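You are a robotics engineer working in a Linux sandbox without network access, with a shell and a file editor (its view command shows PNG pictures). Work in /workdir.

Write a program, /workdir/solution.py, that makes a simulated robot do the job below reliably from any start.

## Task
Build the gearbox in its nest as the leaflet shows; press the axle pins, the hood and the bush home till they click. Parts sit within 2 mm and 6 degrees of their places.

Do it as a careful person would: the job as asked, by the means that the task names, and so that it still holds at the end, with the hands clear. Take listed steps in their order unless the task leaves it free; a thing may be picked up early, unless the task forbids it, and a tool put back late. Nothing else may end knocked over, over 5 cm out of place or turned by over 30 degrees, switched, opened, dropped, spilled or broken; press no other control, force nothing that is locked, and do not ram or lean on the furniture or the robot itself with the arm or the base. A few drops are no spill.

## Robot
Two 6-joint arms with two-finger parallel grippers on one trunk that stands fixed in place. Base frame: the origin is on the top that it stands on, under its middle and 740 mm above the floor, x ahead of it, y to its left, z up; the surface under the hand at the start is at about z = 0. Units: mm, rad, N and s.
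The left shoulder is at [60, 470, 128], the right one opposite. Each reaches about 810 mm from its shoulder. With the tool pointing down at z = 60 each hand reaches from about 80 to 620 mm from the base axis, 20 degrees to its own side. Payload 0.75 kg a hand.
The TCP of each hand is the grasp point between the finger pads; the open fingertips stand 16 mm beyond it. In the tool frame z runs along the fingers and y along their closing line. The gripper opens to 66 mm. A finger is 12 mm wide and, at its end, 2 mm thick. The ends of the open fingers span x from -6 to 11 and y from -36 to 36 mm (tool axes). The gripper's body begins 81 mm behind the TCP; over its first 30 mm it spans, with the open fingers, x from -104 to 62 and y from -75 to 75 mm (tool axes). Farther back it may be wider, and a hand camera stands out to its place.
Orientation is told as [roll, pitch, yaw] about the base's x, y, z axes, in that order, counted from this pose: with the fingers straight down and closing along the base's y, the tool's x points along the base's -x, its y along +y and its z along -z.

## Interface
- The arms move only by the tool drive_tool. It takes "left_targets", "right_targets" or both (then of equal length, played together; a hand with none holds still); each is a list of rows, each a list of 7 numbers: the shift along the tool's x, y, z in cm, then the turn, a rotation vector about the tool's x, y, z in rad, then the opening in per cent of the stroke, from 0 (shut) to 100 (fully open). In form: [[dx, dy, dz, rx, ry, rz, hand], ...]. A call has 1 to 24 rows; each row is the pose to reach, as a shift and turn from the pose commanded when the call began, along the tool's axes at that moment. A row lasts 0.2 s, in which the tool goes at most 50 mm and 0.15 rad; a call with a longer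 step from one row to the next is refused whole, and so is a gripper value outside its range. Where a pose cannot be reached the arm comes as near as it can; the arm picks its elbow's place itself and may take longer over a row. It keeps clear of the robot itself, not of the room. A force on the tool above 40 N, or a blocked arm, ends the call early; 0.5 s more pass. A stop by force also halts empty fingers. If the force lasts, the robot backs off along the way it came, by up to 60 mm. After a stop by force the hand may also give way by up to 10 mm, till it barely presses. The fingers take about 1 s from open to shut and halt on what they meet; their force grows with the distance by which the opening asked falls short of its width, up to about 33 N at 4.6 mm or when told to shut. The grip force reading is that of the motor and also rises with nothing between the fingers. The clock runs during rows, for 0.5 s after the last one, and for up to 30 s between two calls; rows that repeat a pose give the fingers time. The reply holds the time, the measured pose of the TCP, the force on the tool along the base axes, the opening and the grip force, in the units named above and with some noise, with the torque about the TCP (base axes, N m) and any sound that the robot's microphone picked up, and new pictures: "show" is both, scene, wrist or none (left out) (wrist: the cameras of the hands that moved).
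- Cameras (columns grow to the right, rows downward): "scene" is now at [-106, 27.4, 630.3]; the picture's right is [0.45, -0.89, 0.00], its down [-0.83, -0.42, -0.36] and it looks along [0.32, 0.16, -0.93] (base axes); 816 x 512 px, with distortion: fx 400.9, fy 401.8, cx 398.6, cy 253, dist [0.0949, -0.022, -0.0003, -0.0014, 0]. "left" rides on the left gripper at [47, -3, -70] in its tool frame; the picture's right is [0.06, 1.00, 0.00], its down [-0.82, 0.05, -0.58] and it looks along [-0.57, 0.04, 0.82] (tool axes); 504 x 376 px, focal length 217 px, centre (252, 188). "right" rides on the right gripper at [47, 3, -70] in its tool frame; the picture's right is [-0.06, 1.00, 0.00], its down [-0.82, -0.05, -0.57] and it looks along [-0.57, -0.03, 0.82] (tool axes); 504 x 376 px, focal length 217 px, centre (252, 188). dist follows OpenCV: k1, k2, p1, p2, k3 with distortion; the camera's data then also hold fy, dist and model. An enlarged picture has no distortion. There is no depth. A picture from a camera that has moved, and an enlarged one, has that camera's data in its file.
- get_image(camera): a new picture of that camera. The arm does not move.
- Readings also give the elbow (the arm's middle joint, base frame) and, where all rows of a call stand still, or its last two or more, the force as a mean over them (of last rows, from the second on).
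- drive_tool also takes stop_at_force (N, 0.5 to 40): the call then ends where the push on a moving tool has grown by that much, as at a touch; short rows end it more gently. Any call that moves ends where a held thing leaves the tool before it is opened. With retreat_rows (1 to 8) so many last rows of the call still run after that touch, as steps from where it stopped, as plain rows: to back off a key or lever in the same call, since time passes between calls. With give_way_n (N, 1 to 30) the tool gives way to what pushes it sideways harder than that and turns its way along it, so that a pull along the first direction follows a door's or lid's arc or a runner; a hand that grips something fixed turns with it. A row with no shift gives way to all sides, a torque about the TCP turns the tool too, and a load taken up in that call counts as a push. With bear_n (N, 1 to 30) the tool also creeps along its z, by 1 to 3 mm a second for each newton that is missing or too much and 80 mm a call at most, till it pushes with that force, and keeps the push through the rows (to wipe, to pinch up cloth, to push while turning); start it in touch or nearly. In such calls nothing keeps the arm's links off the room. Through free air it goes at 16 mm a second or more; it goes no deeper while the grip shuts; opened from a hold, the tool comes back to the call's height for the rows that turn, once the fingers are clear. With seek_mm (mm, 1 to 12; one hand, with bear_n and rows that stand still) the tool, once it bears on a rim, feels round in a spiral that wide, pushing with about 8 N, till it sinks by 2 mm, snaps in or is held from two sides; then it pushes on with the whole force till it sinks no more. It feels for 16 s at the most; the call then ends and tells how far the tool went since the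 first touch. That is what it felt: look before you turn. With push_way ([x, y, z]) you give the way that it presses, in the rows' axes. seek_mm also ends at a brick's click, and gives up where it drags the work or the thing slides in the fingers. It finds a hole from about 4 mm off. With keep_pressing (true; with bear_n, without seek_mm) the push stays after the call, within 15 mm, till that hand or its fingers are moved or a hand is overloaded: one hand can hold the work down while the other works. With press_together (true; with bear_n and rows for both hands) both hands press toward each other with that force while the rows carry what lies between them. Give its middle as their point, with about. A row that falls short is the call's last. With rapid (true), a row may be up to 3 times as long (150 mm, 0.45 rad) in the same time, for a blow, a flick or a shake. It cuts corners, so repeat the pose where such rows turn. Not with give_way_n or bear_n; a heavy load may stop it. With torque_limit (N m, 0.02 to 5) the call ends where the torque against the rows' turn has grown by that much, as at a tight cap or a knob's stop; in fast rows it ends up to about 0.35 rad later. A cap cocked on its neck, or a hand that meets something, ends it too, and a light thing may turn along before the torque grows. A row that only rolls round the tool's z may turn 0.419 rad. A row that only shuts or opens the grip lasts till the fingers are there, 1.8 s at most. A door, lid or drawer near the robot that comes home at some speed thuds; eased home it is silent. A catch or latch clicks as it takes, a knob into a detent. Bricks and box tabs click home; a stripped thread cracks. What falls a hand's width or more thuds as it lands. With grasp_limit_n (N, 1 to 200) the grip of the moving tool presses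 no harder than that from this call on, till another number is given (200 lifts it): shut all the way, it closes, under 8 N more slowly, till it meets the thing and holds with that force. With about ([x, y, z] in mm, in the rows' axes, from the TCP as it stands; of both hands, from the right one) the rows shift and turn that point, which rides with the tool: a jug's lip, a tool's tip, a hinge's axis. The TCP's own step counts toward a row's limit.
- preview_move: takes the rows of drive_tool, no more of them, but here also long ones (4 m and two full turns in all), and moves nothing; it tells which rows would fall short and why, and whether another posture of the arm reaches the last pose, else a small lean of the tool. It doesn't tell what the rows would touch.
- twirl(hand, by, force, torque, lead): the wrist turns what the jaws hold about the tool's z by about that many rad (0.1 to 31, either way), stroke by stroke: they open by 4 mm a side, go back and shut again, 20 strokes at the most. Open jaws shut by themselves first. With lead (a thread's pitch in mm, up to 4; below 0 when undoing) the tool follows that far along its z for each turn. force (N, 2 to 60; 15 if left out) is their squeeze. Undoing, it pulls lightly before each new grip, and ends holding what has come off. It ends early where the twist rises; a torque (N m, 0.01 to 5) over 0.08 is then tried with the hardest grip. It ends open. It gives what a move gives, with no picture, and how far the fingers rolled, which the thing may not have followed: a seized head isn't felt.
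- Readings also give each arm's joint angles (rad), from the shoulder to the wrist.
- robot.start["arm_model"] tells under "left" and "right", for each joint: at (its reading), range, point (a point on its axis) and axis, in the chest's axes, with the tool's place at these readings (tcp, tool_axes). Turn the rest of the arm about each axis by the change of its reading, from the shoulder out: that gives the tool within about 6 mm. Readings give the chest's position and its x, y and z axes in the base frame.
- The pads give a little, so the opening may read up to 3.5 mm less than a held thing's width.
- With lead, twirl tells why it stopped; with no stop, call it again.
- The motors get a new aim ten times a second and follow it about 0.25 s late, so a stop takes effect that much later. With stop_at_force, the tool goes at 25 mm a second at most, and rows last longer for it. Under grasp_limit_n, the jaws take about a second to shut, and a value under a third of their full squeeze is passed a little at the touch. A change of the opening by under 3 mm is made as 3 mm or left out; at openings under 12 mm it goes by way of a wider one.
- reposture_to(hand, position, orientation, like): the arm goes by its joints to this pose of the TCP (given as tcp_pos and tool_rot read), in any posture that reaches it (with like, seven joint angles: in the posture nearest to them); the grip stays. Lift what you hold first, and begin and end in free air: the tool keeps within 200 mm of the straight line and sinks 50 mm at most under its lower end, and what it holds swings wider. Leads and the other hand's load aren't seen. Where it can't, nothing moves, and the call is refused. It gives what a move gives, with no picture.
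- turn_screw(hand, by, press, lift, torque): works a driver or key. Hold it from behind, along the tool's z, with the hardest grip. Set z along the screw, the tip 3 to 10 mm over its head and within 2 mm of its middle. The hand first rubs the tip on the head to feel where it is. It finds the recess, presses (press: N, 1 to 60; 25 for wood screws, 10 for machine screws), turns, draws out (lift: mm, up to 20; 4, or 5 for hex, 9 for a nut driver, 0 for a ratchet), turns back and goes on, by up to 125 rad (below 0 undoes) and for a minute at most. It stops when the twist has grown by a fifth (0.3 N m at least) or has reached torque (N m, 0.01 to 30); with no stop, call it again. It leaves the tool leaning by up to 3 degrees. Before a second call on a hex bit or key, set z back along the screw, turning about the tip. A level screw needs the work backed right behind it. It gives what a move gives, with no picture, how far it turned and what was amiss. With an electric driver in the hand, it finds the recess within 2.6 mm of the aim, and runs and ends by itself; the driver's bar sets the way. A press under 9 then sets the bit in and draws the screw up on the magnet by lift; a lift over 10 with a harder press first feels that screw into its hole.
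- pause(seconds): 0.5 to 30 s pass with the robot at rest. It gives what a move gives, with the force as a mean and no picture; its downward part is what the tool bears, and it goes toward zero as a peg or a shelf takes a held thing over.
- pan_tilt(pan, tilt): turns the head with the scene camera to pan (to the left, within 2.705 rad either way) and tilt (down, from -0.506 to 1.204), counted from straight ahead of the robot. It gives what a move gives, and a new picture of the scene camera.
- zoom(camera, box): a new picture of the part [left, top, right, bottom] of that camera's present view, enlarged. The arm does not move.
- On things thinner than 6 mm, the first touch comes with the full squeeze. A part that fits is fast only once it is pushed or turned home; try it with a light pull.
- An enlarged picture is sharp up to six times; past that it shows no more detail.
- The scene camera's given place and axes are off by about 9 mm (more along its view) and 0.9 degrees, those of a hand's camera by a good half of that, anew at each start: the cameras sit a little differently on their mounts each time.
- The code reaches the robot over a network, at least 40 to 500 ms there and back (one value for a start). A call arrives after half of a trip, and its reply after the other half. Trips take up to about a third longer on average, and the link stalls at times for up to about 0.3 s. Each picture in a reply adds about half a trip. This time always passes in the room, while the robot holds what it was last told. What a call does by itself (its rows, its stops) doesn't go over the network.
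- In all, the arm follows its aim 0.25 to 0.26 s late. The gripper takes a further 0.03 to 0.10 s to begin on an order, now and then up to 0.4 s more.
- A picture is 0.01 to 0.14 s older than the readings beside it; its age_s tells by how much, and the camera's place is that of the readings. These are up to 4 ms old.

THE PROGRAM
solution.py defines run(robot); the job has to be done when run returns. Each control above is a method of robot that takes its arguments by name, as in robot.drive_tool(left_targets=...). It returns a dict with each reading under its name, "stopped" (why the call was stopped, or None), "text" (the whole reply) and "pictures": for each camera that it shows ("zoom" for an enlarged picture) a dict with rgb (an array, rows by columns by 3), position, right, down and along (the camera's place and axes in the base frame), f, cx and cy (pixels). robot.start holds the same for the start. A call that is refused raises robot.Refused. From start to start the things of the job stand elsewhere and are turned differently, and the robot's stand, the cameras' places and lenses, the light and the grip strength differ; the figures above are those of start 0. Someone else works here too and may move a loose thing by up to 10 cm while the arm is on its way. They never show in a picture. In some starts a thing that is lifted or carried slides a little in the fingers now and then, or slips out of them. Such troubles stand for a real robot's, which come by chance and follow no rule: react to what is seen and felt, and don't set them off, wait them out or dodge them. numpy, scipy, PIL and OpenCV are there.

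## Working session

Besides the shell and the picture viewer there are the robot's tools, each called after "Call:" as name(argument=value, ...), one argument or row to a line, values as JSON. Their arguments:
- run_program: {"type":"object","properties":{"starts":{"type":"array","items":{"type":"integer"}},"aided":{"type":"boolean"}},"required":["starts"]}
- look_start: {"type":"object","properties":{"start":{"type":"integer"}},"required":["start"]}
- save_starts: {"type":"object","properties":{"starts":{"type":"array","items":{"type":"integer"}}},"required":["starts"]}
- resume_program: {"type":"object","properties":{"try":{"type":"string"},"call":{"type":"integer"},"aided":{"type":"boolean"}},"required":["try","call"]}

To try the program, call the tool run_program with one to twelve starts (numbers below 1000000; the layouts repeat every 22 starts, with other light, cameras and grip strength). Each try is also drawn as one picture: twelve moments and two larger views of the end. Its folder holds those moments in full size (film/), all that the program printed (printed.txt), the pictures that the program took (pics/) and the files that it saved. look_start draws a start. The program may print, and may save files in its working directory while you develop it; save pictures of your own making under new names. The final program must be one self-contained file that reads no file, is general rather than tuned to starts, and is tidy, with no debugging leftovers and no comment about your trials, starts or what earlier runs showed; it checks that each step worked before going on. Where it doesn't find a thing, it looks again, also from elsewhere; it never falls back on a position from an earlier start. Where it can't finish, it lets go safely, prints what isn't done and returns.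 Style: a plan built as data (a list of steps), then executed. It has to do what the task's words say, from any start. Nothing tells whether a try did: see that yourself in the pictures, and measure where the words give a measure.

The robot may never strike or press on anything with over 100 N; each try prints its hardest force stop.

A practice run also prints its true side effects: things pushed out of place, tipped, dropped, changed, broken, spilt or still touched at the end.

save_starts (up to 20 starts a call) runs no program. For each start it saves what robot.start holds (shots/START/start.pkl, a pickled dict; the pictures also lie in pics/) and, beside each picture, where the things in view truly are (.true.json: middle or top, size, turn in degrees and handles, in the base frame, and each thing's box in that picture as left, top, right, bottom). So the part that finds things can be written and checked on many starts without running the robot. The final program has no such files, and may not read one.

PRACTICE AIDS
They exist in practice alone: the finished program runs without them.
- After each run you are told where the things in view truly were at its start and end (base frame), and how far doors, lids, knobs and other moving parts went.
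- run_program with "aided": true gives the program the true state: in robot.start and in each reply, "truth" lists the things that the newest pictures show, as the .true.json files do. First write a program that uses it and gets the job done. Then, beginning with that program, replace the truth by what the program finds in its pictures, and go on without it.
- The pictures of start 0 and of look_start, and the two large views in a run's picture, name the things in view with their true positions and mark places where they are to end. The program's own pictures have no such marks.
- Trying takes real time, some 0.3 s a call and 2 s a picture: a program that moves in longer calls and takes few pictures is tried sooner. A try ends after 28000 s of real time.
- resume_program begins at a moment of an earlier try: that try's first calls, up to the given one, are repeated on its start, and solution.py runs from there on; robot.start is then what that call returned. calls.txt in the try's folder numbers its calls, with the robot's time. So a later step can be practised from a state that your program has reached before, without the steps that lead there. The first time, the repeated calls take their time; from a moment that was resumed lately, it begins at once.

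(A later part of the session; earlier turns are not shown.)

```bash
cd /workdir && cat src/c_models.py src/c_search.py
```

```text
# ---------------------------------------------------------------- the things of the job

BLACK, GREY, WHITE, BLUE = (30, 30, 32), (135, 139, 145), (215, 213, 206), (36, 70, 112)
YELLOW, RED, BRASS, GREEN = (185, 155, 45), (140, 35, 35), (80, 60, 18), (17, 70, 36)
NAVY, STEEL, PAPER = (25, 55, 90), (95, 102, 100), (175, 170, 155)

# Places in the housing: x from the motor's end to the output, z from its underside.
FLOOR = 2.5
AXLES = [(-15.15, 8.0, 6.55), (2.2, -1.95, 11.3), (20.8, 8.05, 15.95)]
OUTPUT = (43.05, -1.05, 20.5)
POCKET = (-43.9, -8.95)
STUDS = [(-33.15, 14.6, 7.5), (-55.2, 14.6, 7.5)]
NEST_FLOOR, RIM, HOOD_HEIGHT = 8.0, 9.7, 20.3
LEAFLET_SLOPE, MAST_LEAN = math.radians(60), 0.4


def finger_shape(opening, length=35.0):
    """Both fingers in the grip frame: the tool's axes, with the origin midway between the fingertips."""
    shape = Shape()
    inner = opening / 2 - 0.1
    tip = np.array([(5, inner + 1.6, 0), (-5, inner + 1.6, 0), (-5, inner, 0), (5, inner, 0)])
    root = tip + length * np.array([(0.19, 0.46, -1), (-0.343, 0.46, -1), (-0.343, 0.095, -1), (0.19, 0.104, -1)])
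    for side in (1, -1):
        shape.loft([((o * [1, side, 1])[::side], None) for o in (root, tip)], BLACK, mute=(0,), crease=0.9)
    return shape.done()


def wall(shape, corners, section, colour):
    """A wall along corners (x, y, outward x, outward y) with a section of (outward, z) points."""
    levels = [(np.array([(x + d * nx, y + d * ny, z) for d, z in section]), None) for x, y, nx, ny in corners]
    shape.loft(levels, colour, crease=0.9, mute=range(1, len(corners) - 1))


def nest_shape():
    shape = Shape()
    plate = oblong(183.4, 92.8, 5, 0, -5)
    shape.loft([(plate, 0), (plate, NEST_FLOOR)], GREY)
    section = [(0, NEST_FLOOR), (0, 12), (1.9, 13.9), (6.1, 13.9), (8, 12), (8, NEST_FLOOR)]
    for s in (1, -1):
        corners = [(14, -29.4, 0, -1), (66.4, -29.4, 1, -1), (66.4, 29.4, 1, 1), (14, 29.4, 0, 1)]
        wall(shape, s * np.array(corners), section, BLUE)
    return shape.decal(oblong(70, 10, 0, 0, -44.4), NEST_FLOOR + 0.2, YELLOW).done()


def housing_shape():
    shape = Shape()
    rim = [(0, 0), (0, RIM), (2.85, RIM), (2.85, 11.5), (4.5, 11.5), (4.5, FLOOR)]
    shape.loft([(oblong(132 - 2 * d, 57.8 - 2 * d, max(5 - d, 0.8), steps=3), z) for d, z in rim], BLACK, mute=(2, 3, 4))
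    x, y, z = OUTPUT
    shape.lathe([(5.85, FLOOR), (5.85, z - 0.25)], BLACK, x, y, ends=(False, True))
    shape.lathe([(3.03, z - 0.25), (3.03, 26.5), (1.82, 28.9)], STEEL, x, y, ends=(False, True), soft=(1,))
    for x, y, z in AXLES:
        boss = [(4.03, FLOOR), (4.03, z - 1.35), (2.87, z), (2.3, z - 1.35), (2.3, FLOOR)]
        shape.lathe(boss, BLACK, x, y, ends=(False, True), mute=(4,))
    for x, y, z in STUDS:
        shape.lathe([(2.8, FLOOR), (2.8, z), (1.3, z), (1.3, 12.45)], BLACK, x, y, ends=(False, True), sides=16)
    corners = [(13.7, -5, 1, 0), (13.7, -10.5, 1, -1), (-13.7, -10.5, -1, -1), (-13.7, 10.5, -1, 1), (13.7, 10.5, 1, 1), (13.7, 5, 1, 0)]
    wall(shape, np.array(corners) + [*POCKET, 0, 0], [(1.4, FLOOR), (1.4, 8.25), (0, 7.6), (0, FLOOR)], BLACK)
    half = [(-0.15, -1), (-0.55, 0.5), (-0.55, -1), (-1, -1), (-1, 1), (-0.32, 1)]
    letter = np.array(half[::-1] + [(-u, v) for u, v in half] + [(0, -0.35)])
    return shape.decal(letter * [4.5, 4.4] + [-44.4, -8.7], FLOOR, WHITE).done()


def pin_shape():
    return Shape().lathe([(1.15, 0), (2, 1.45), (2, 22.55), (1.15, 24)], STEEL, sides=16, soft=(1, 2)).done()


def rack_shape():
    shape = Shape()
    outline = oblong(94.3, 20.1, 2.2, steps=2)
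    shape.loft([(outline, 0), (outline, 7.8)], WHITE)
    for x in (-35, 0, 35):
        shape.decal(circle(2.26, x, 0, 16), 7.8, BLACK)
    return shape.done()


def wheel(teeth, colour):
    a = (np.arange(teeth)[:, None] + np.array([-0.31, -0.13, 0.13, 0.31])) * 2 * math.pi / teeth
    r = teeth / 2 + np.array([-1.17, 1, 1, -1.17])
    outline = np.c_[(r * np.cos(a)).ravel(), (r * np.sin(a)).ravel()]
    return Shape().loft([(outline, 0), (outline, 3.8)], colour, crease=-1)


def gear_shape(teeth, colour):
    return wheel(teeth, colour).lathe([(6.6, 3.8), (6.6, 9.8)], colour, edges=False, sides=12).decal(circle(2.24), 9.8, BLACK).done()


def output_gear_shape():
    shape = wheel(36, BRASS).lathe([(7, 3.8), (7, 19), (6.1, 19.9)], BRASS, ends=(False, True))
    return shape.decal(circle(3), 19.9, BLACK).done()


def motor_shape():
    """The origin is under the middle of the can with its cap, and x runs along the worm."""
    shape = Shape()
    shape.loft([(oblong(22 - 2 * d, 20 - 2 * d, 2.2 - d, 2, steps=2), z) for d, z in ((0, 0), (0, 13.1), (2, 15.2))], STEEL)
    shape.loft([(oblong(3.9 - 2 * d, 19.9 - 2 * d, 0, -10.9), z) for d, z in ((0, 0), (0, 13.7), (1.44, 15.1))], NAVY)
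    shaft = pose((0, 0, 6.9), np.array([[0, 0, 1], [1, 0, 0], [0, 1, 0.0]]))
    shape.lathe([(0.9, 13), (0.9, 21.4)], STEEL, place=shaft, sides=10, ends=(False, False), mute=(0, 1))
    shape.lathe([(2.9, 21.4), (2.9, 29.4)], BRASS, place=shaft, sides=14)
    return shape.decal(oblong(15, 9, 0, 2.05), 15.45, WHITE).done()


def driver_shape():
    shape = Shape()
    board, plug = oblong(30, 16, 1, steps=2), oblong(12.1, 12.1, 0.7, steps=1)
    shape.loft([(board, 0), (board, 1.4)], GREEN).loft([(plug, 1.4), (plug, 12.6)], WHITE, ends=(False, True))
    for x in (-11.05, 11.05):
        shape.decal(circle(2, x, 0, 12), 1.4, GREEN)
    return shape.decal(oblong(8.9, 3.9), 12.7, BLACK).done()


def hood_shape():
    shape = Shape()
    sides = ((0, 0), (0, HOOD_HEIGHT - 1), (0.7, HOOD_HEIGHT - 0.3))
    shape.loft([(oblong(132 - 2 * d, 58 - 2 * d, 4.8 - d, steps=3), z) for d, z in sides], GREY, soft=(2,))
    shape.decal(oblong(54.3, 26.1, 0, -18), HOOD_HEIGHT + 0.3, WHITE)
    return shape.decal(circle(9.18, *OUTPUT[:2]), HOOD_HEIGHT - 0.3, BLACK).done()


def bush_shape():
    profile = [(9, 0), (9, 2.5), (12.5, 2.5), (12.5, 10.2), (11.7, 11), (8.1, 11), (7.3, 10.2), (7.3, 1.7)]
    return Shape().lathe(profile, BLUE, ends=(False, False), mute=(0, 1), soft=(4, 5)).done()


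def leaflet_shape():
    """The sheet on its easel; the origin is under the middle of its foot, and it leans back along -x."""
    return Shape().loft([(oblong(6, 430, 0, -z / math.tan(LEAFLET_SLOPE)), z) for z in (0, 265)], PAPER).done()


def mast_shape():
    shape = Shape().lathe([(48, 0), (48, 48), (33, 50), (33, 100)], GREY, sides=12)
    return shape.loft([(circle(20, MAST_LEAN * (100 - z), 0, 8), z) for z in (100, 560)], NAVY).done()


NEST, RACK, PIN, LEAFLET, MAST = nest_shape(), rack_shape(), pin_shape(), leaflet_shape(), mast_shape()


# ---------------------------------------------------------------- finding shapes by their colours

TABLE = np.array([80.0, 143.0, 110.0])
SHEEN = {BRASS: 1.0, STEEL: 0.55}


def balance(view):
    """The gains that undo a camera's brightness and colour cast, from the green top in its picture."""
    pixels = view.rgb[::4, ::4].reshape(-1, 3).astype(float)
    green = (pixels[:, 1] > 1.3 * pixels[:, 0]) & (pixels[:, 1] > 1.1 * pixels[:, 2]) & (pixels[:, 1] > 60)
    return TABLE / np.median(pixels[green], 0) if green.mean() > 0.03 else None


def agreement(view, colour, shade, hue):
    """How well each pixel agrees with a colour, from 0 to 1; shade and hue are the tolerances."""
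    ratio = np.log((view.rgb * view.gain + 15) / (np.array(colour) + 15)).astype(np.float32)
    bright = ratio.mean(2)
    return np.exp(-0.5 * (np.square(bright / shade) + np.square((ratio - bright[..., None]) / hue).sum(2)))


def likeness(view, colour, blur):
    """The blurred agreement with a colour, where the picture does not show the bare top."""
    key = tuple(colour)
    if "bare" not in view.memo:
        view.memo["bare"] = agreement(view, TABLE, 0.3, 0.12)
    if key not in view.memo:
        view.memo[key] = agreement(view, colour, SHEEN.get(key, 0.4), 0.2) * (1 - view.memo["bare"])
    if (key, blur) not in view.memo:
        view.memo[key, blur] = cv2.GaussianBlur(view.memo[key], (0, 0), blur)
    return view.memo[key, blur]


def swatches(shape):
    """The shape from above as (colour, points, weight), the main colour first; and points just beside it."""
    if shape.swatches is None:
        step = shape.radius / 40
        places = lattice(np.eye(3)[:2], ((shape.high - shape.low) / 2 + 8)[:2], (step, step)) + shape.middle
        eye = shape.middle + 3000 * UP
        share, face = shape.hits(eye, places)
        points = (eye + (places - eye) * np.minimum(share, 1)[:, None])[face >= 0]
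        colours, kind, area = np.unique(shape.colours[face[face >= 0]], axis=0, return_inverse=True, return_counts=True)
        weights = np.sqrt(area) * (area > 0.03 * area.sum())
        weights /= weights.sum()
        mixed = np.random.RandomState(0).permutation
        groups = [(colours[k], mixed(points[kind.ravel() == k])[:int(10 + 60 * weights[k])], weights[k]) for k in np.argsort(-area)]
        apart = cKDTree(places[face >= 0]).query(places)[0]
        shape.swatches = [group for group in groups if group[2]], mixed(places[(apart > 4) & (apart < 7)])[:40]
    return shape.swatches


def colour_match(shape, where, view, shifts=np.zeros((1, 3)), slack=0.5):
    """How well the picture has the shape's colours, for a pose moved by each of the shifts."""

    def found(colour, points):
        return view.lookup(likeness(view, colour, slack), carry(where, points)[None] + shifts[:, None], 0.2).mean(1)

    groups, beside = swatches(shape)
    score = np.prod([(found(colour, points) + 0.03) ** weight for colour, points, weight in groups], 0)
    return score * (1 - 0.9 * found(groups[0][0], beside))


def search(shape, symmetry, view, places, step, keep=5):
    """Poses among the places, at any yaw, where the picture has the shape's colours; the best first."""
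    pixels, depth = view.project(places + shape.middle[2] * UP)
    shown = view.inside(pixels) & (depth > 20)
    if not shown.any():
        return []
    scale = view.f / np.median(depth[shown])
    places, box = places[shown], (int(shape.radius * scale * 1.6) + 1,) * 2
    for colour, _, weight in swatches(shape)[0]:
        places = places[view.lookup(cv2.blur(likeness(view, colour, 0.5), box), places + shape.middle[2] * UP) > 0.05 * weight ** 2]
    places = places[view.clear(places + shape.high[2] * UP)] if len(places) else places
    if len(places) == 0:
        return []
    turns = int(math.pi * shape.radius / step / symmetry) + 1 if symmetry in (1, 2) else 1
    yaws = np.arange(turns) * 2 * math.pi / max(symmetry, 1) / turns
    slack = round(max(0.5, 0.4 * step * scale), 1)
    scores = np.array([colour_match(shape, flat_pose(0, 0, 0, yaw), view, places, slack) for yaw in yaws])
    found, score = [], scores.max(0)
    while len(found) < keep and score.max() > 0.05:
        k = int(np.argmax(score))
        found.append(Fit(flat_pose(*places[k], yaws[np.argmax(scores[:, k])]), float(score[k])))
        score[np.linalg.norm(places - places[k], axis=1) < 0.8 * shape.radius] = -1
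    return found


def phases(symmetry, count):
    """Turns that try out the places of a gear's teeth."""
    return np.arange(count) * 2 * math.pi / count / symmetry if symmetry > 2 else np.zeros(1)


def judged(shape, fit, view):
    """The fit with a score for both edges and colours."""
    out = Fit(fit.pose, fit.score * math.sqrt(colour_match(shape, fit.pose, view)[0]), fit.count)
    out.edges = fit.score  #dev
    return out


def identify(shape, symmetry, view, places, keep=6):
    """The likeliest pose of the shape among the places, which lie no farther apart than its search step."""
    fits, step = [], search_step(shape)
    for rough in search(shape, symmetry, view, places, step, keep):
        near = view.around(carry(rough.pose, shape.middle), 2 * shape.radius + 8 * step)
        scale = view.f / norm(rough.pose[:3, 3] - view.frame[:3, 3])
        if symmetry in (1, 2):
            yaws = [flip * math.pi + k * step / shape.radius for k in range(-2, 3) for flip in range(3 - symmetry)]
        else:
            yaws = phases(symmetry, 3)
        starts = [rough.pose @ flat_pose(0, 0, 0, yaw) for yaw in yaws]
        shifts = lattice(np.eye(3)[:2], (2 * step, 2 * step), (step / 3, step / 3))
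        for start in sweep(shape, starts, shifts, near, max(2, 0.4 * step * scale)) + starts * (symmetry > 2):
            fits.append(judged(shape, refine(shape, start, [near], spread(9, 9, 6, 0.1, 0.1, 0.2), 0.8 * step, most=250), near))
    view.memo.clear()
    return best_of(fits)


def search_step(shape):
    return max(2.0, shape.radius / 12)


def spot(shape, starts, view, reach, prior, keep=4):
    """Fits of the shape to a near view, from the best of the starts, each moved about by up to reach mm."""
    scale = view.f / norm(starts[0][:3, 3] - view.frame[:3, 3])
    slack = min(5.0, max(2.0, reach * scale / 8))
    shifts = lattice(np.eye(3)[:2], (reach, reach), (0.6 * slack / scale,) * 2)
    return [refine(shape, start, [view], prior, max(2, 2 * slack / scale)) for start in sweep(shape, starts, shifts, view, slack, keep)]


def levelled(t):
    return flat_pose(*t[:3, 3], yaw_of(t))


def spot_loose(shape, symmetry, guess, view, reach):
    """Fits of a loose thing near a rough pose, whether it lies level or leans on something; the best first."""
    yaws = np.arange(-2, 3) * 2.0 / shape.radius if symmetry in (1, 2) else phases(symmetry, 3)
    middle, lean = carry(guess, shape.middle), min(0.33, 9 / shape.radius)
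    level = [flat_pose(*middle[:2], z + shape.middle[2], yaw_of(guess)) for z in (1, 7, 13)]
    leaning = [pose(middle, guess[:3, :3])] + [nudged(level[1], np.r_[0, 0, 0, x, y, 0]) for x, y in circle(lean, sides=6)]
    fits = []
    for group in (level, leaning):
        starts = [t @ pose(-shape.middle) @ flat_pose(0, 0, 0, yaw) for t in group for yaw in yaws]
        fits += [judged(shape, fit, view) for fit in spot(shape, starts, view, reach, spread(20, 20, 6, 0.1, 0.1, 0.2))]
    return sorted(fits, key=lambda fit: -fit.score)


def refine_round(shape, symmetry, start, views, prior, reach=1.5, others=()):
    """As refine, but also tries out the places of a gear's teeth."""
    return best_of(refine(shape, start @ flat_pose(0, 0, 0, yaw), views, prior, reach, others) for yaw in phases(symmetry, 4))
```

```bash
cd /workdir && cat src/d_arm.py src/e_hand.py src/e_head.py
```

```text
# ---------------------------------------------------------------- the arms

STROKE = 66.0
TCP_TO_TIP = pose((2.5, 0, 16))
JOINTS = [0, 1, 3, 4, 5, 6]
BASE, SHOULDER, WRIST = 0, 1, 4
JOINT_SETS = [np.flatnonzero([(n >> j) & 1 for j in range(6)]) for n in range(1, 64)]
PLAY = np.array([3.4, 22.0, 9.0, 2.4, 4.2, 2.2]) * 1e-3
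SAG = np.array([0.0, -7.0, 0.0, 8.0, 0.0, -4.0]) * 1e-3
JITTER = np.array([1.0, 2.0, 4.0, 2.2, 3.0, 3.0]) * 1e-3
STIFFNESS = np.array([90.0, 150.0, 200.0, 130.0, 60.0, 20.0]) * 1e3


class Setback(Exception):
    """A step did not work out; it may be tried again."""


def steps(start, goal, pace):
    """Poses along a straight line, at most pace mm apart."""
    step = gap(goal, start)
    count = int(max(norm(step[:3]) / pace, norm(step[3:]) / 0.12)) + 1
    return [nudged(start, step * k / count) for k in range(1, count + 1)]


class Chain:
    """Kinematics of one arm, from the joint angles to the grip frame."""

    def __init__(self, model, chest):
        self.rest = np.array(model["at"])[JOINTS]
        self.range = np.array(model["range"])[JOINTS]
        self.points = np.array(model["point"])[JOINTS] + chest
        self.axes = unit(np.array(model["axis"])[JOINTS])
        tool = Rotation.from_matrix(np.array(model["tool_axes"]).T).as_matrix()
        self.end = pose(np.array(model["tcp"]) + chest, tool) @ TCP_TO_TIP

    def forward(self, q):
        rot, shift = np.eye(3), np.zeros(3)
        axes, points = np.zeros((6, 3)), np.zeros((6, 3))
        for j in range(6):
            axes[j], points[j] = rot @ self.axes[j], rot @ self.points[j] + shift
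            rot = rot @ turn(self.axes[j] * (q[j] - self.rest[j]))
            shift = points[j] - rot @ self.points[j]
        end = pose(shift, rot) @ self.end
        return end, np.vstack([np.cross(axes, end[:3, 3] - points).T, axes.T])

    def solve(self, target, q):
        """Joint angles near q for a pose, or None."""
        scale = np.array([1, 1, 1, 200, 200, 200.0])
        for _ in range(25):
            end, jac = self.forward(q)
            miss = gap(target, end) * scale
            if np.abs(miss).max() < 0.005:
                return q
            jac = jac * scale[:, None]
            step = np.linalg.solve(jac.T @ jac + np.eye(6) * 4, jac.T @ miss)
            q = q + step * min(1.0, 0.4 / np.abs(step).max())
        return None


class Arm:
    """One arm, steered in joint space against the play that friction gives each joint."""

    def __init__(self, robot, side):
        self.robot, self.side = robot, side
        self.chain = Chain(robot.start["arm_model"][side], np.array(robot.start["chest position"]))
        self.offsets = np.zeros(6)
        self.jaws = STROKE
        self.clicks = self.pops = 0
        self.take(robot.start)
        self.aim = self.q.copy()
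        self.play = PLAY.copy()
        self.doubt = np.tile(np.diag([0.01 ** 2, 0.002 ** 2]), (6, 1, 1))

    def take(self, reply):
        self.reply = reply
        tool = Rotation.from_euler("xyz", reply[self.side + "_tool_rot"]).as_matrix() @ TOOL_DOWN
        self.q = np.array(reply[self.side + "_joint angles"])[JOINTS]
        self.sense(pose(reply[self.side + "_tcp_pos"], tool) @ TCP_TO_TIP)
        self.opening = float(reply[self.side + "_opening"])
        self.force = np.array(reply[self.side + "_wrist_force"], float)
        self.hear(reply)

    def hear(self, reply):
        heard = str(reply.get("heard"))
        self.clicks += "snap" in heard or "click" in heard
        self.pops += "pop" in heard

    def sense(self, read):
        self.read = read
        solved = self.chain.solve(read, self.q)
        self.q = self.q if solved is None else solved

    @property
    def grip(self):
        """Where the grip frame truly is, as far as the calibration tells."""
        return self.chain.forward(self.q + self.offsets)[0]

    def angles_along(self, poses, margin=0.0):
        """Readings that put the grip at each pose in turn, each joint by a margin inside its range."""
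        q, out = self.q + self.offsets, []
        low, high = np.minimum(self.chain.range[:, 0] + margin, self.q - 0.01), np.maximum(self.chain.range[:, 1] - margin, self.q + 0.01)
        for target in poses:
            q = self.chain.solve(target, q)
            if q is None or np.any(q - self.offsets < low) or np.any(q - self.offsets > high):
                raise Setback("the %s hand cannot reach there" % self.side)
            out.append(q - self.offsets)
        return out

    def rows_for(self, aims, opening):
        back, rows, last = inv(self.chain.forward(self.aim)[0] @ inv(TCP_TO_TIP)), [], np.zeros(3)
        for aim in aims:
            tool = back @ self.chain.forward(aim)[0] @ inv(TCP_TO_TIP)
            short = turn_of(tool[:3, :3])
            last = min(short, short - 2 * math.pi * unit(short), key=lambda way: norm(way - last))
            rows.append([float(v) for v in np.r_[tool[:3, 3] / 10, last, 100 * min(opening / STROKE, 1)]])
        return {self.side + "_targets": rows}

    def send(self, aims):
        """Plays joint aims as rows; returns whether all of them ran."""
        fine, last = [], self.aim
        for aim in aims:
            step = gap(self.chain.forward(aim)[0], self.chain.forward(last)[0])
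            parts = int(max(norm(step[:3]) / 44, norm(step[3:]) / 0.14)) + 1
            fine += [last + (aim - last) * k / parts for k in range(1, parts + 1)]
            last = aim
        for first in range(0, len(fine), 20):
            batch = fine[first:first + 20]
            reply = self.robot.drive_tool(**self.rows_for(batch, self.jaws))
            self.take(reply)
            self.doubt[:, 0, 0] += np.square(0.01 * np.abs(batch[-1] - self.aim).max() + 0.0004)
            self.aim = batch[-1]
            if reply["stopped"] or "out of reach" in reply["text"]:
                self.aim = self.q + SAG
                self.doubt[:] = np.diag([0.012 ** 2, 0.002 ** 2])
                return False
        return True

    def leading(self, path):
        """Aims that lead the joints along a path of readings, each ahead of it by the joint's play."""
        aims, side, mark = [], np.zeros(6), self.q.copy()
        for q in path:
            moved = np.abs(q - mark) > 0.0003
            side = np.where(moved, np.sign(q - mark), side)
            mark = np.where(moved, q, mark)
            aims.append(q + SAG + self.play * side)
        return aims, side

    def follow(self, path, keep=()):
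        """Runs along a path and comes to rest, learning the joints' sag and play; joints in keep hold their aims."""
        aims, side = self.leading(path)
        before, kept = self.q, np.isin(np.arange(6), keep)
        if not self.send([np.where(kept, self.aim, aim) for aim in aims + aims[-1:] + [path[-1] + SAG]]):
            return False
        for j in np.flatnonzero(~kept):
            way = side[j] or np.sign(self.q[j] - before[j]) * (abs(self.q[j] - before[j]) > 0.005)
            if way:
                seen = np.array([1.0, way])
                gain = self.doubt[j] @ seen / (seen @ self.doubt[j] @ seen + JITTER[j] ** 2)
                surprise = np.clip(path[-1][j] - self.q[j] + self.play[j] * (side[j] - way), -0.03, 0.03)
                self.aim[j] -= gain[0] * surprise
                self.play[j] = np.clip(self.play[j] + gain[1] * surprise, 0.4 * PLAY[j], 2.0 * PLAY[j])
                self.doubt[j] -= np.outer(gain, seen @ self.doubt[j])
                self.doubt[j] += np.diag([0.0003 ** 2, 0.0001 ** 2])
        return True

    def line(self, target, pace=30.0):
        """A straight move of the grip; pace in mm a row."""
        return self.follow(self.angles_along(steps(self.grip, target, pace)))

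    def rise(self, height, pace=12.0):
        try:
            self.line(raised(self.grip, height), pace)
        except Setback:
            self.sink(-height)

    def levers(self, point=np.zeros(3)):
        """How a point that rides with the grip moves with each joint."""
        end, jac = self.chain.forward(self.q + self.offsets)
        jac[:3] += np.cross(jac[3:].T, end[:3, :3] @ point).T
        return jac

    def miss(self, target, point, above=0.0):
        """The step onto the shoulder's arc through a pose, so high above that pose; with its change by joint."""
        jac, shear = self.levers(point), np.eye(6)
        shear[[0, 1, 3, 4], 2] = -jac[[0, 1, 3, 4], SHOULDER] / jac[2, SHOULDER]
        return shear @ gap(target @ pose(point), self.grip @ pose(point)) + above * np.eye(6)[2], shear @ jac

    def trim(self, miss, jac, within, keep):
        """One correction by as few joints as will do."""
        scale = 1 / np.array(within)[[0, 0, 1, 2, 2, 3]]
        miss, jac = miss * scale, jac * scale[:, None]
        jolt = np.square(jac * JITTER).sum(0)
        best, least = None, np.inf
        for joints in JOINT_SETS:
            step = np.linalg.lstsq(jac[:, joints], miss, rcond=None)[0]
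            cost = np.square(miss - jac[:, joints] @ step).sum() + 0.5 * jolt[joints].sum()
            if cost < least and not np.isin(joints, keep).any():
                best, least = (joints, step), cost
        q = self.q.copy()
        q[best[0]] += 0.85 * best[1]
        return self.follow([q], keep)

    def settle(self, target, within, point=np.zeros(3), above=0.0, tries=6, keep=()):
        """Trims till a point that rides with the grip is within (across, upward, tilt, yaw) of its place."""
        for left in range(tries, -1, -1):
            miss, jac = self.miss(target, point, above)
            note("      settle", miss * DEG, *keep[:1])  #dev
            if all(np.array([norm(miss[:2]), abs(miss[2]), norm(miss[3:5]), abs(miss[5])]) < within):
                return True
            if not left or not self.trim(miss, jac, within, keep):
                return False

    def steer(self, target, within, point=np.zeros(3)):
        """Trims sideways only, by the base and the wrist's pitch."""
        return self.settle(target, (within, 50, 1, 1), point, tries=4, keep=(1, 2, 3, 5))

    def sink(self, depth):
        """Goes down, or up, by the shoulder alone, which strays least; what is in the way is only touched lightly."""
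        step = -depth / self.levers()[2, SHOULDER] * np.eye(6)[SHOULDER]
        rows = int(abs(depth) / 2.5) + 1
        aims = self.leading([self.q + step * k / rows for k in range(1, rows + 1)])[0]
        return self.send(aims + aims[-1:])

    def creep(self, depth, plumb=False):
        """Moves the shoulder's aim on downward; with plumb, the wrist's pitch makes up for the arc."""
        jac, aim = self.levers(), self.aim.copy()
        step = -depth / jac[2, SHOULDER]
        aim[SHOULDER] = max(aim[SHOULDER], (self.q + SAG + 0.8 * self.play)[SHOULDER]) + step
        if plumb:
            bend = -0.8 * step * (jac[:2, SHOULDER] @ jac[:2, WRIST]) / (jac[:2, WRIST] @ jac[:2, WRIST])
            aim[[BASE, WRIST]] = (self.q + SAG)[[BASE, WRIST]] + [0, bend + 0.6 * self.play[WRIST] * np.sign(bend)]
        return self.send([(self.aim + aim) / 2, aim, aim])

    def creep_to(self, level, slack, plumb=False):
        """Creeps down till the grip is at a level, or has fallen short by slack mm against something."""
        short = 0.0
        while self.grip[2, 3] > level + 0.5 and short < slack:
            before = self.grip[2, 3]
            step = min(3.5, before - level)
            if not self.creep(step, plumb):
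                return
            short = max(0.0, short + step - (before - self.grip[2, 3]))
            note("      creep", step, before - self.grip[2, 3], self.grip[:2, 3])  #dev

    def wiggle(self, radius):
        """Circles sideways about the present aim, by the base and the wrist's pitch."""
        joints, aims = [BASE, WRIST], []
        swing = radius / np.linalg.norm(self.levers()[:2, joints], axis=0) + PLAY[joints]
        for a in np.arange(12) * math.pi / 6:
            aims.append(self.aim.copy())
            aims[-1][joints] += swing * [math.sin(a), math.sin(3 * a)]
        return self.send(aims + [self.aim])

    def press(self, force):
        """Adds the joint deflections that push down with a force, and leaves the push on."""
        bend = -force * self.levers()[2] / STIFFNESS
        last = self.q + SAG + bend + self.play * np.sign(bend) * (np.abs(bend) > self.play / 2)
        return self.send([self.aim + (last - self.aim) * min(k / 4, 1) for k in range(1, 7)])

    def relax(self):
        return self.send([self.q + SAG])

    def set_jaws(self, opening):
        self.jaws = opening
        self.send([self.aim])


# ---------------------------------------------------------------- hands with their cameras

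OFFSET_SPREAD = np.array([0.03, 0.02, 0.02, 0.06, 0.04, 0.04])


def downward(place, yaw):
    """The grip's pose with the fingers straight down and its camera looking along yaw."""
    return pose(place, turn((0, 0, yaw)) @ TOOL_DOWN)


def in_axes(t, *sigmas):
    """Information of errors that are independent along and about the axes of a pose."""
    rot = np.kron(np.eye(2), t[:3, :3])
    return rot @ spread(*sigmas) @ rot.T


class Hand(Arm):
    def __init__(self, robot, side):
        super().__init__(robot, side)
        self.sign = 1 if side == "left" else -1
        self.base = np.array([60.0, 470.0 * self.sign])
        self.home = downward((300, 300 * self.sign, 200), -0.6 * self.sign)
        self.load = self.held = None
        self.sightings = []
        view = View(robot.start["pictures"][side])
        self.nominal = self.mount = inv(self.read) @ view.read
        view.frame = self.mount
        fingers, home = finger_shape(self.opening), np.eye(4)
        guesses = sweep(fingers, [home], lattice(np.eye(3), (19.5, 19.5, 19.5), (1.5, 1.5, 1.5)), view, 3)
        fit = best_of(refine(fingers, g, [view], spread(9, 9, 9, 0.01, 0.01, 0.01), anchor=home) for g in guesses)
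        self.mount = inv(fit.pose) @ self.mount
        self.whole, self.gain = view, balance(view)

    def send(self, aims):
        done = super().send(aims)
        if self.load is not None and not self.load.fills(self.opening):
            part, where = self.load, self.grip @ self.held
            self.load, part.pose, part.fell = None, None, where[:3, 3]
            raise Setback("the %s slipped out of the fingers" % part.name)
        return done

    def burden(self):
        """Points that bound what the hand holds, in the grip frame."""
        return np.zeros((0, 3)) if self.load is None else carry(self.held, self.load.outline())

    def look(self, point=None, span=None):
        """A picture from the hand: all of it, or enlarged to show span mm round a point."""
        if point is None:
            reply = self.robot.get_image(camera=self.side)
        else:
            whole = self.whole
            whole.frame = self.grip @ self.mount
            pixel, depth = whole.project(point)
            size = np.array([whole.width, whole.height])
            box = np.round(size * np.clip(span * whole.f / depth / whole.height, 1 / 6, 1))
            corner = np.round(np.clip(pixel - box / 2, 0, size - box))
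            reply = self.robot.zoom(camera=self.side, box=[int(v) for v in np.r_[corner, corner + box]])
        view = View(reply["pictures"][self.side if point is None else "zoom"])
        self.hear(reply)
        self.sense(view.read @ inv(self.nominal))
        self.gain = balance(view) if self.gain is None else self.gain
        view.grip, view.q, view.gain = self.grip, self.q, self.gain
        view.frame = view.grip @ self.mount
        view.covers = [(finger_shape(self.opening + 0.6, 70), view.grip), (MAST, np.eye(4))]
        return view


def calibrate(hands, nest):
    """Fits each arm's joint offsets, and the nest's pose, to all sightings of the nest."""

    def misses(x):
        where = flat_pose(*x[12:])
        out = [x[:12] / np.tile(OFFSET_SPREAD, 2), gap(where, nest)[[0, 1, 2, 5]] / [12, 12, 1.5, 0.05]]
        for hand, offsets in zip(hands, (x[:6], x[6:12])):
            for q, seen in hand.sightings:
                out.append(gap(hand.chain.forward(q + offsets)[0] @ seen, where) / [0.5, 0.5, 0.5, 0.008, 0.008, 0.004])
        return np.concatenate(out)

    start = np.r_[hands[0].offsets, hands[1].offsets, nest[:3, 3], yaw_of(nest)]
    x = least_squares(misses, start, loss="soft_l1", f_scale=2.0, x_scale="jac").x
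    hands[0].offsets, hands[1].offsets = x[:6], x[6:12]
    return flat_pose(*x[12:])


# ---------------------------------------------------------------- the head

AREA = np.array([(-280.0, -450.0), (430.0, 450.0)])
HEAD_TILT, DETAIL = 1.204, 1.6


def lens(view):
    """The matrix from directions in the base frame to a view's pixels."""
    return np.array([[view.f, 0, view.cx - 0.5], [0, view.f, view.cy - 0.5], [0, 0, 1]]) @ view.frame[:3, :3].T


def table_places(step, z):
    places = lattice(np.eye(3)[:2], (AREA[1] - AREA[0]) / 2 - 25, (step, step))
    return places + [*AREA.mean(0), z]


class Head:
    def __init__(self, robot):
        self.robot = robot
        self.slants = {}
        self.covers = [(MAST, np.eye(4))]

    def overview(self, pan):
        """A picture of the top as if taken straight down, put together from enlarged pictures."""
        whole = View(self.robot.pan_tilt(pan=pan, tilt=HEAD_TILT)["pictures"]["scene"])
        eye, gain = whole.frame[:3, 3], balance(whole)
        rows, columns = (int(n) for n in (AREA[1] - AREA[0]) * DETAIL)
        cy, cx = (AREA[1] - eye[:2]) * DETAIL
        canvas = np.tile((TABLE / gain).astype(np.uint8), (rows, columns, 1))
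        top = View(dict(rgb=canvas, f=eye[2] * DETAIL, cx=cx, cy=cy, position=eye, right=(0, -1, 0), down=(-1, 0, 0), along=(0, 0, -1)))
        size, pixels = np.array([whole.width, whole.height]), whole.project(table_places(30, 0))[0]
        for corner in lattice(np.eye(2), (1, 1), (1, 1)) * 0.32 + 0.32:
            low, high = corner * size, (corner + 0.36) * size
            if ((pixels > low) & (pixels < high)).all(1).sum() > 3:
                tile = View(self.robot.zoom(camera="scene", box=[int(v) for v in np.r_[low, high]])["pictures"]["zoom"])
                warp = lens(top) @ np.linalg.inv(lens(tile))
                cv2.warpPerspective(tile.rgb, warp, (columns, rows), top.rgb, borderMode=cv2.BORDER_TRANSPARENT)
        top.pan, top.camera, top.gain, top.covers = pan, whole.frame, gain, self.covers
        if self.slants:
            top.frame = top.camera @ self.slants[min(self.slants, key=lambda p: abs(p - pan))] @ inv(top.camera) @ top.read
        note_view(top)  #dev
        return top

    def align(self, view, seen, true):
        """Learns how the camera sits on its mount from a level thing whose true pose is known."""
        fix = levelled(true) @ inv(levelled(seen))
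        self.slants[view.pan] = inv(view.camera) @ fix @ view.camera
        view.frame = fix @ view.read


def find_leaflet(views):
    """Where the leaflet stands: the place with the most paper inside its outline and the most bare top outside it."""
    foot = [(0, y, 3, 1, 0, 0) for y in np.linspace(-200, 200, 24)]
    sides = [(-z / math.tan(LEAFLET_SLOPE), s * 210, z, 0, s, 0) for z in np.linspace(10, 150, 12) for s in (1, -1)]
    rim = np.array(foot + sides)
    shifts = lattice(np.eye(3)[:2], (90, 330), (4, 5)) + [-110, 0, 0]
    maps = [(view, likeness(view, PAPER, 2), agreement(view, TABLE, 0.8, 0.15)) for view in views]
    fits = []
    for yaw in np.radians(np.arange(-12, 13, 1.5)):
        inner, outer = (carry(flat_pose(0, 0, 0, yaw), rim[:, :3] + d * rim[:, 3:])[None] + shifts[:, None] for d in (-4, 5))
        score = sum((view.lookup(paper, inner) * view.lookup(bare, outer)).mean(1) for view, paper, bare in maps)
        fits.append(Fit(flat_pose(*shifts[np.argmax(score)], yaw), score.max()))
    return best_of(fits)
```

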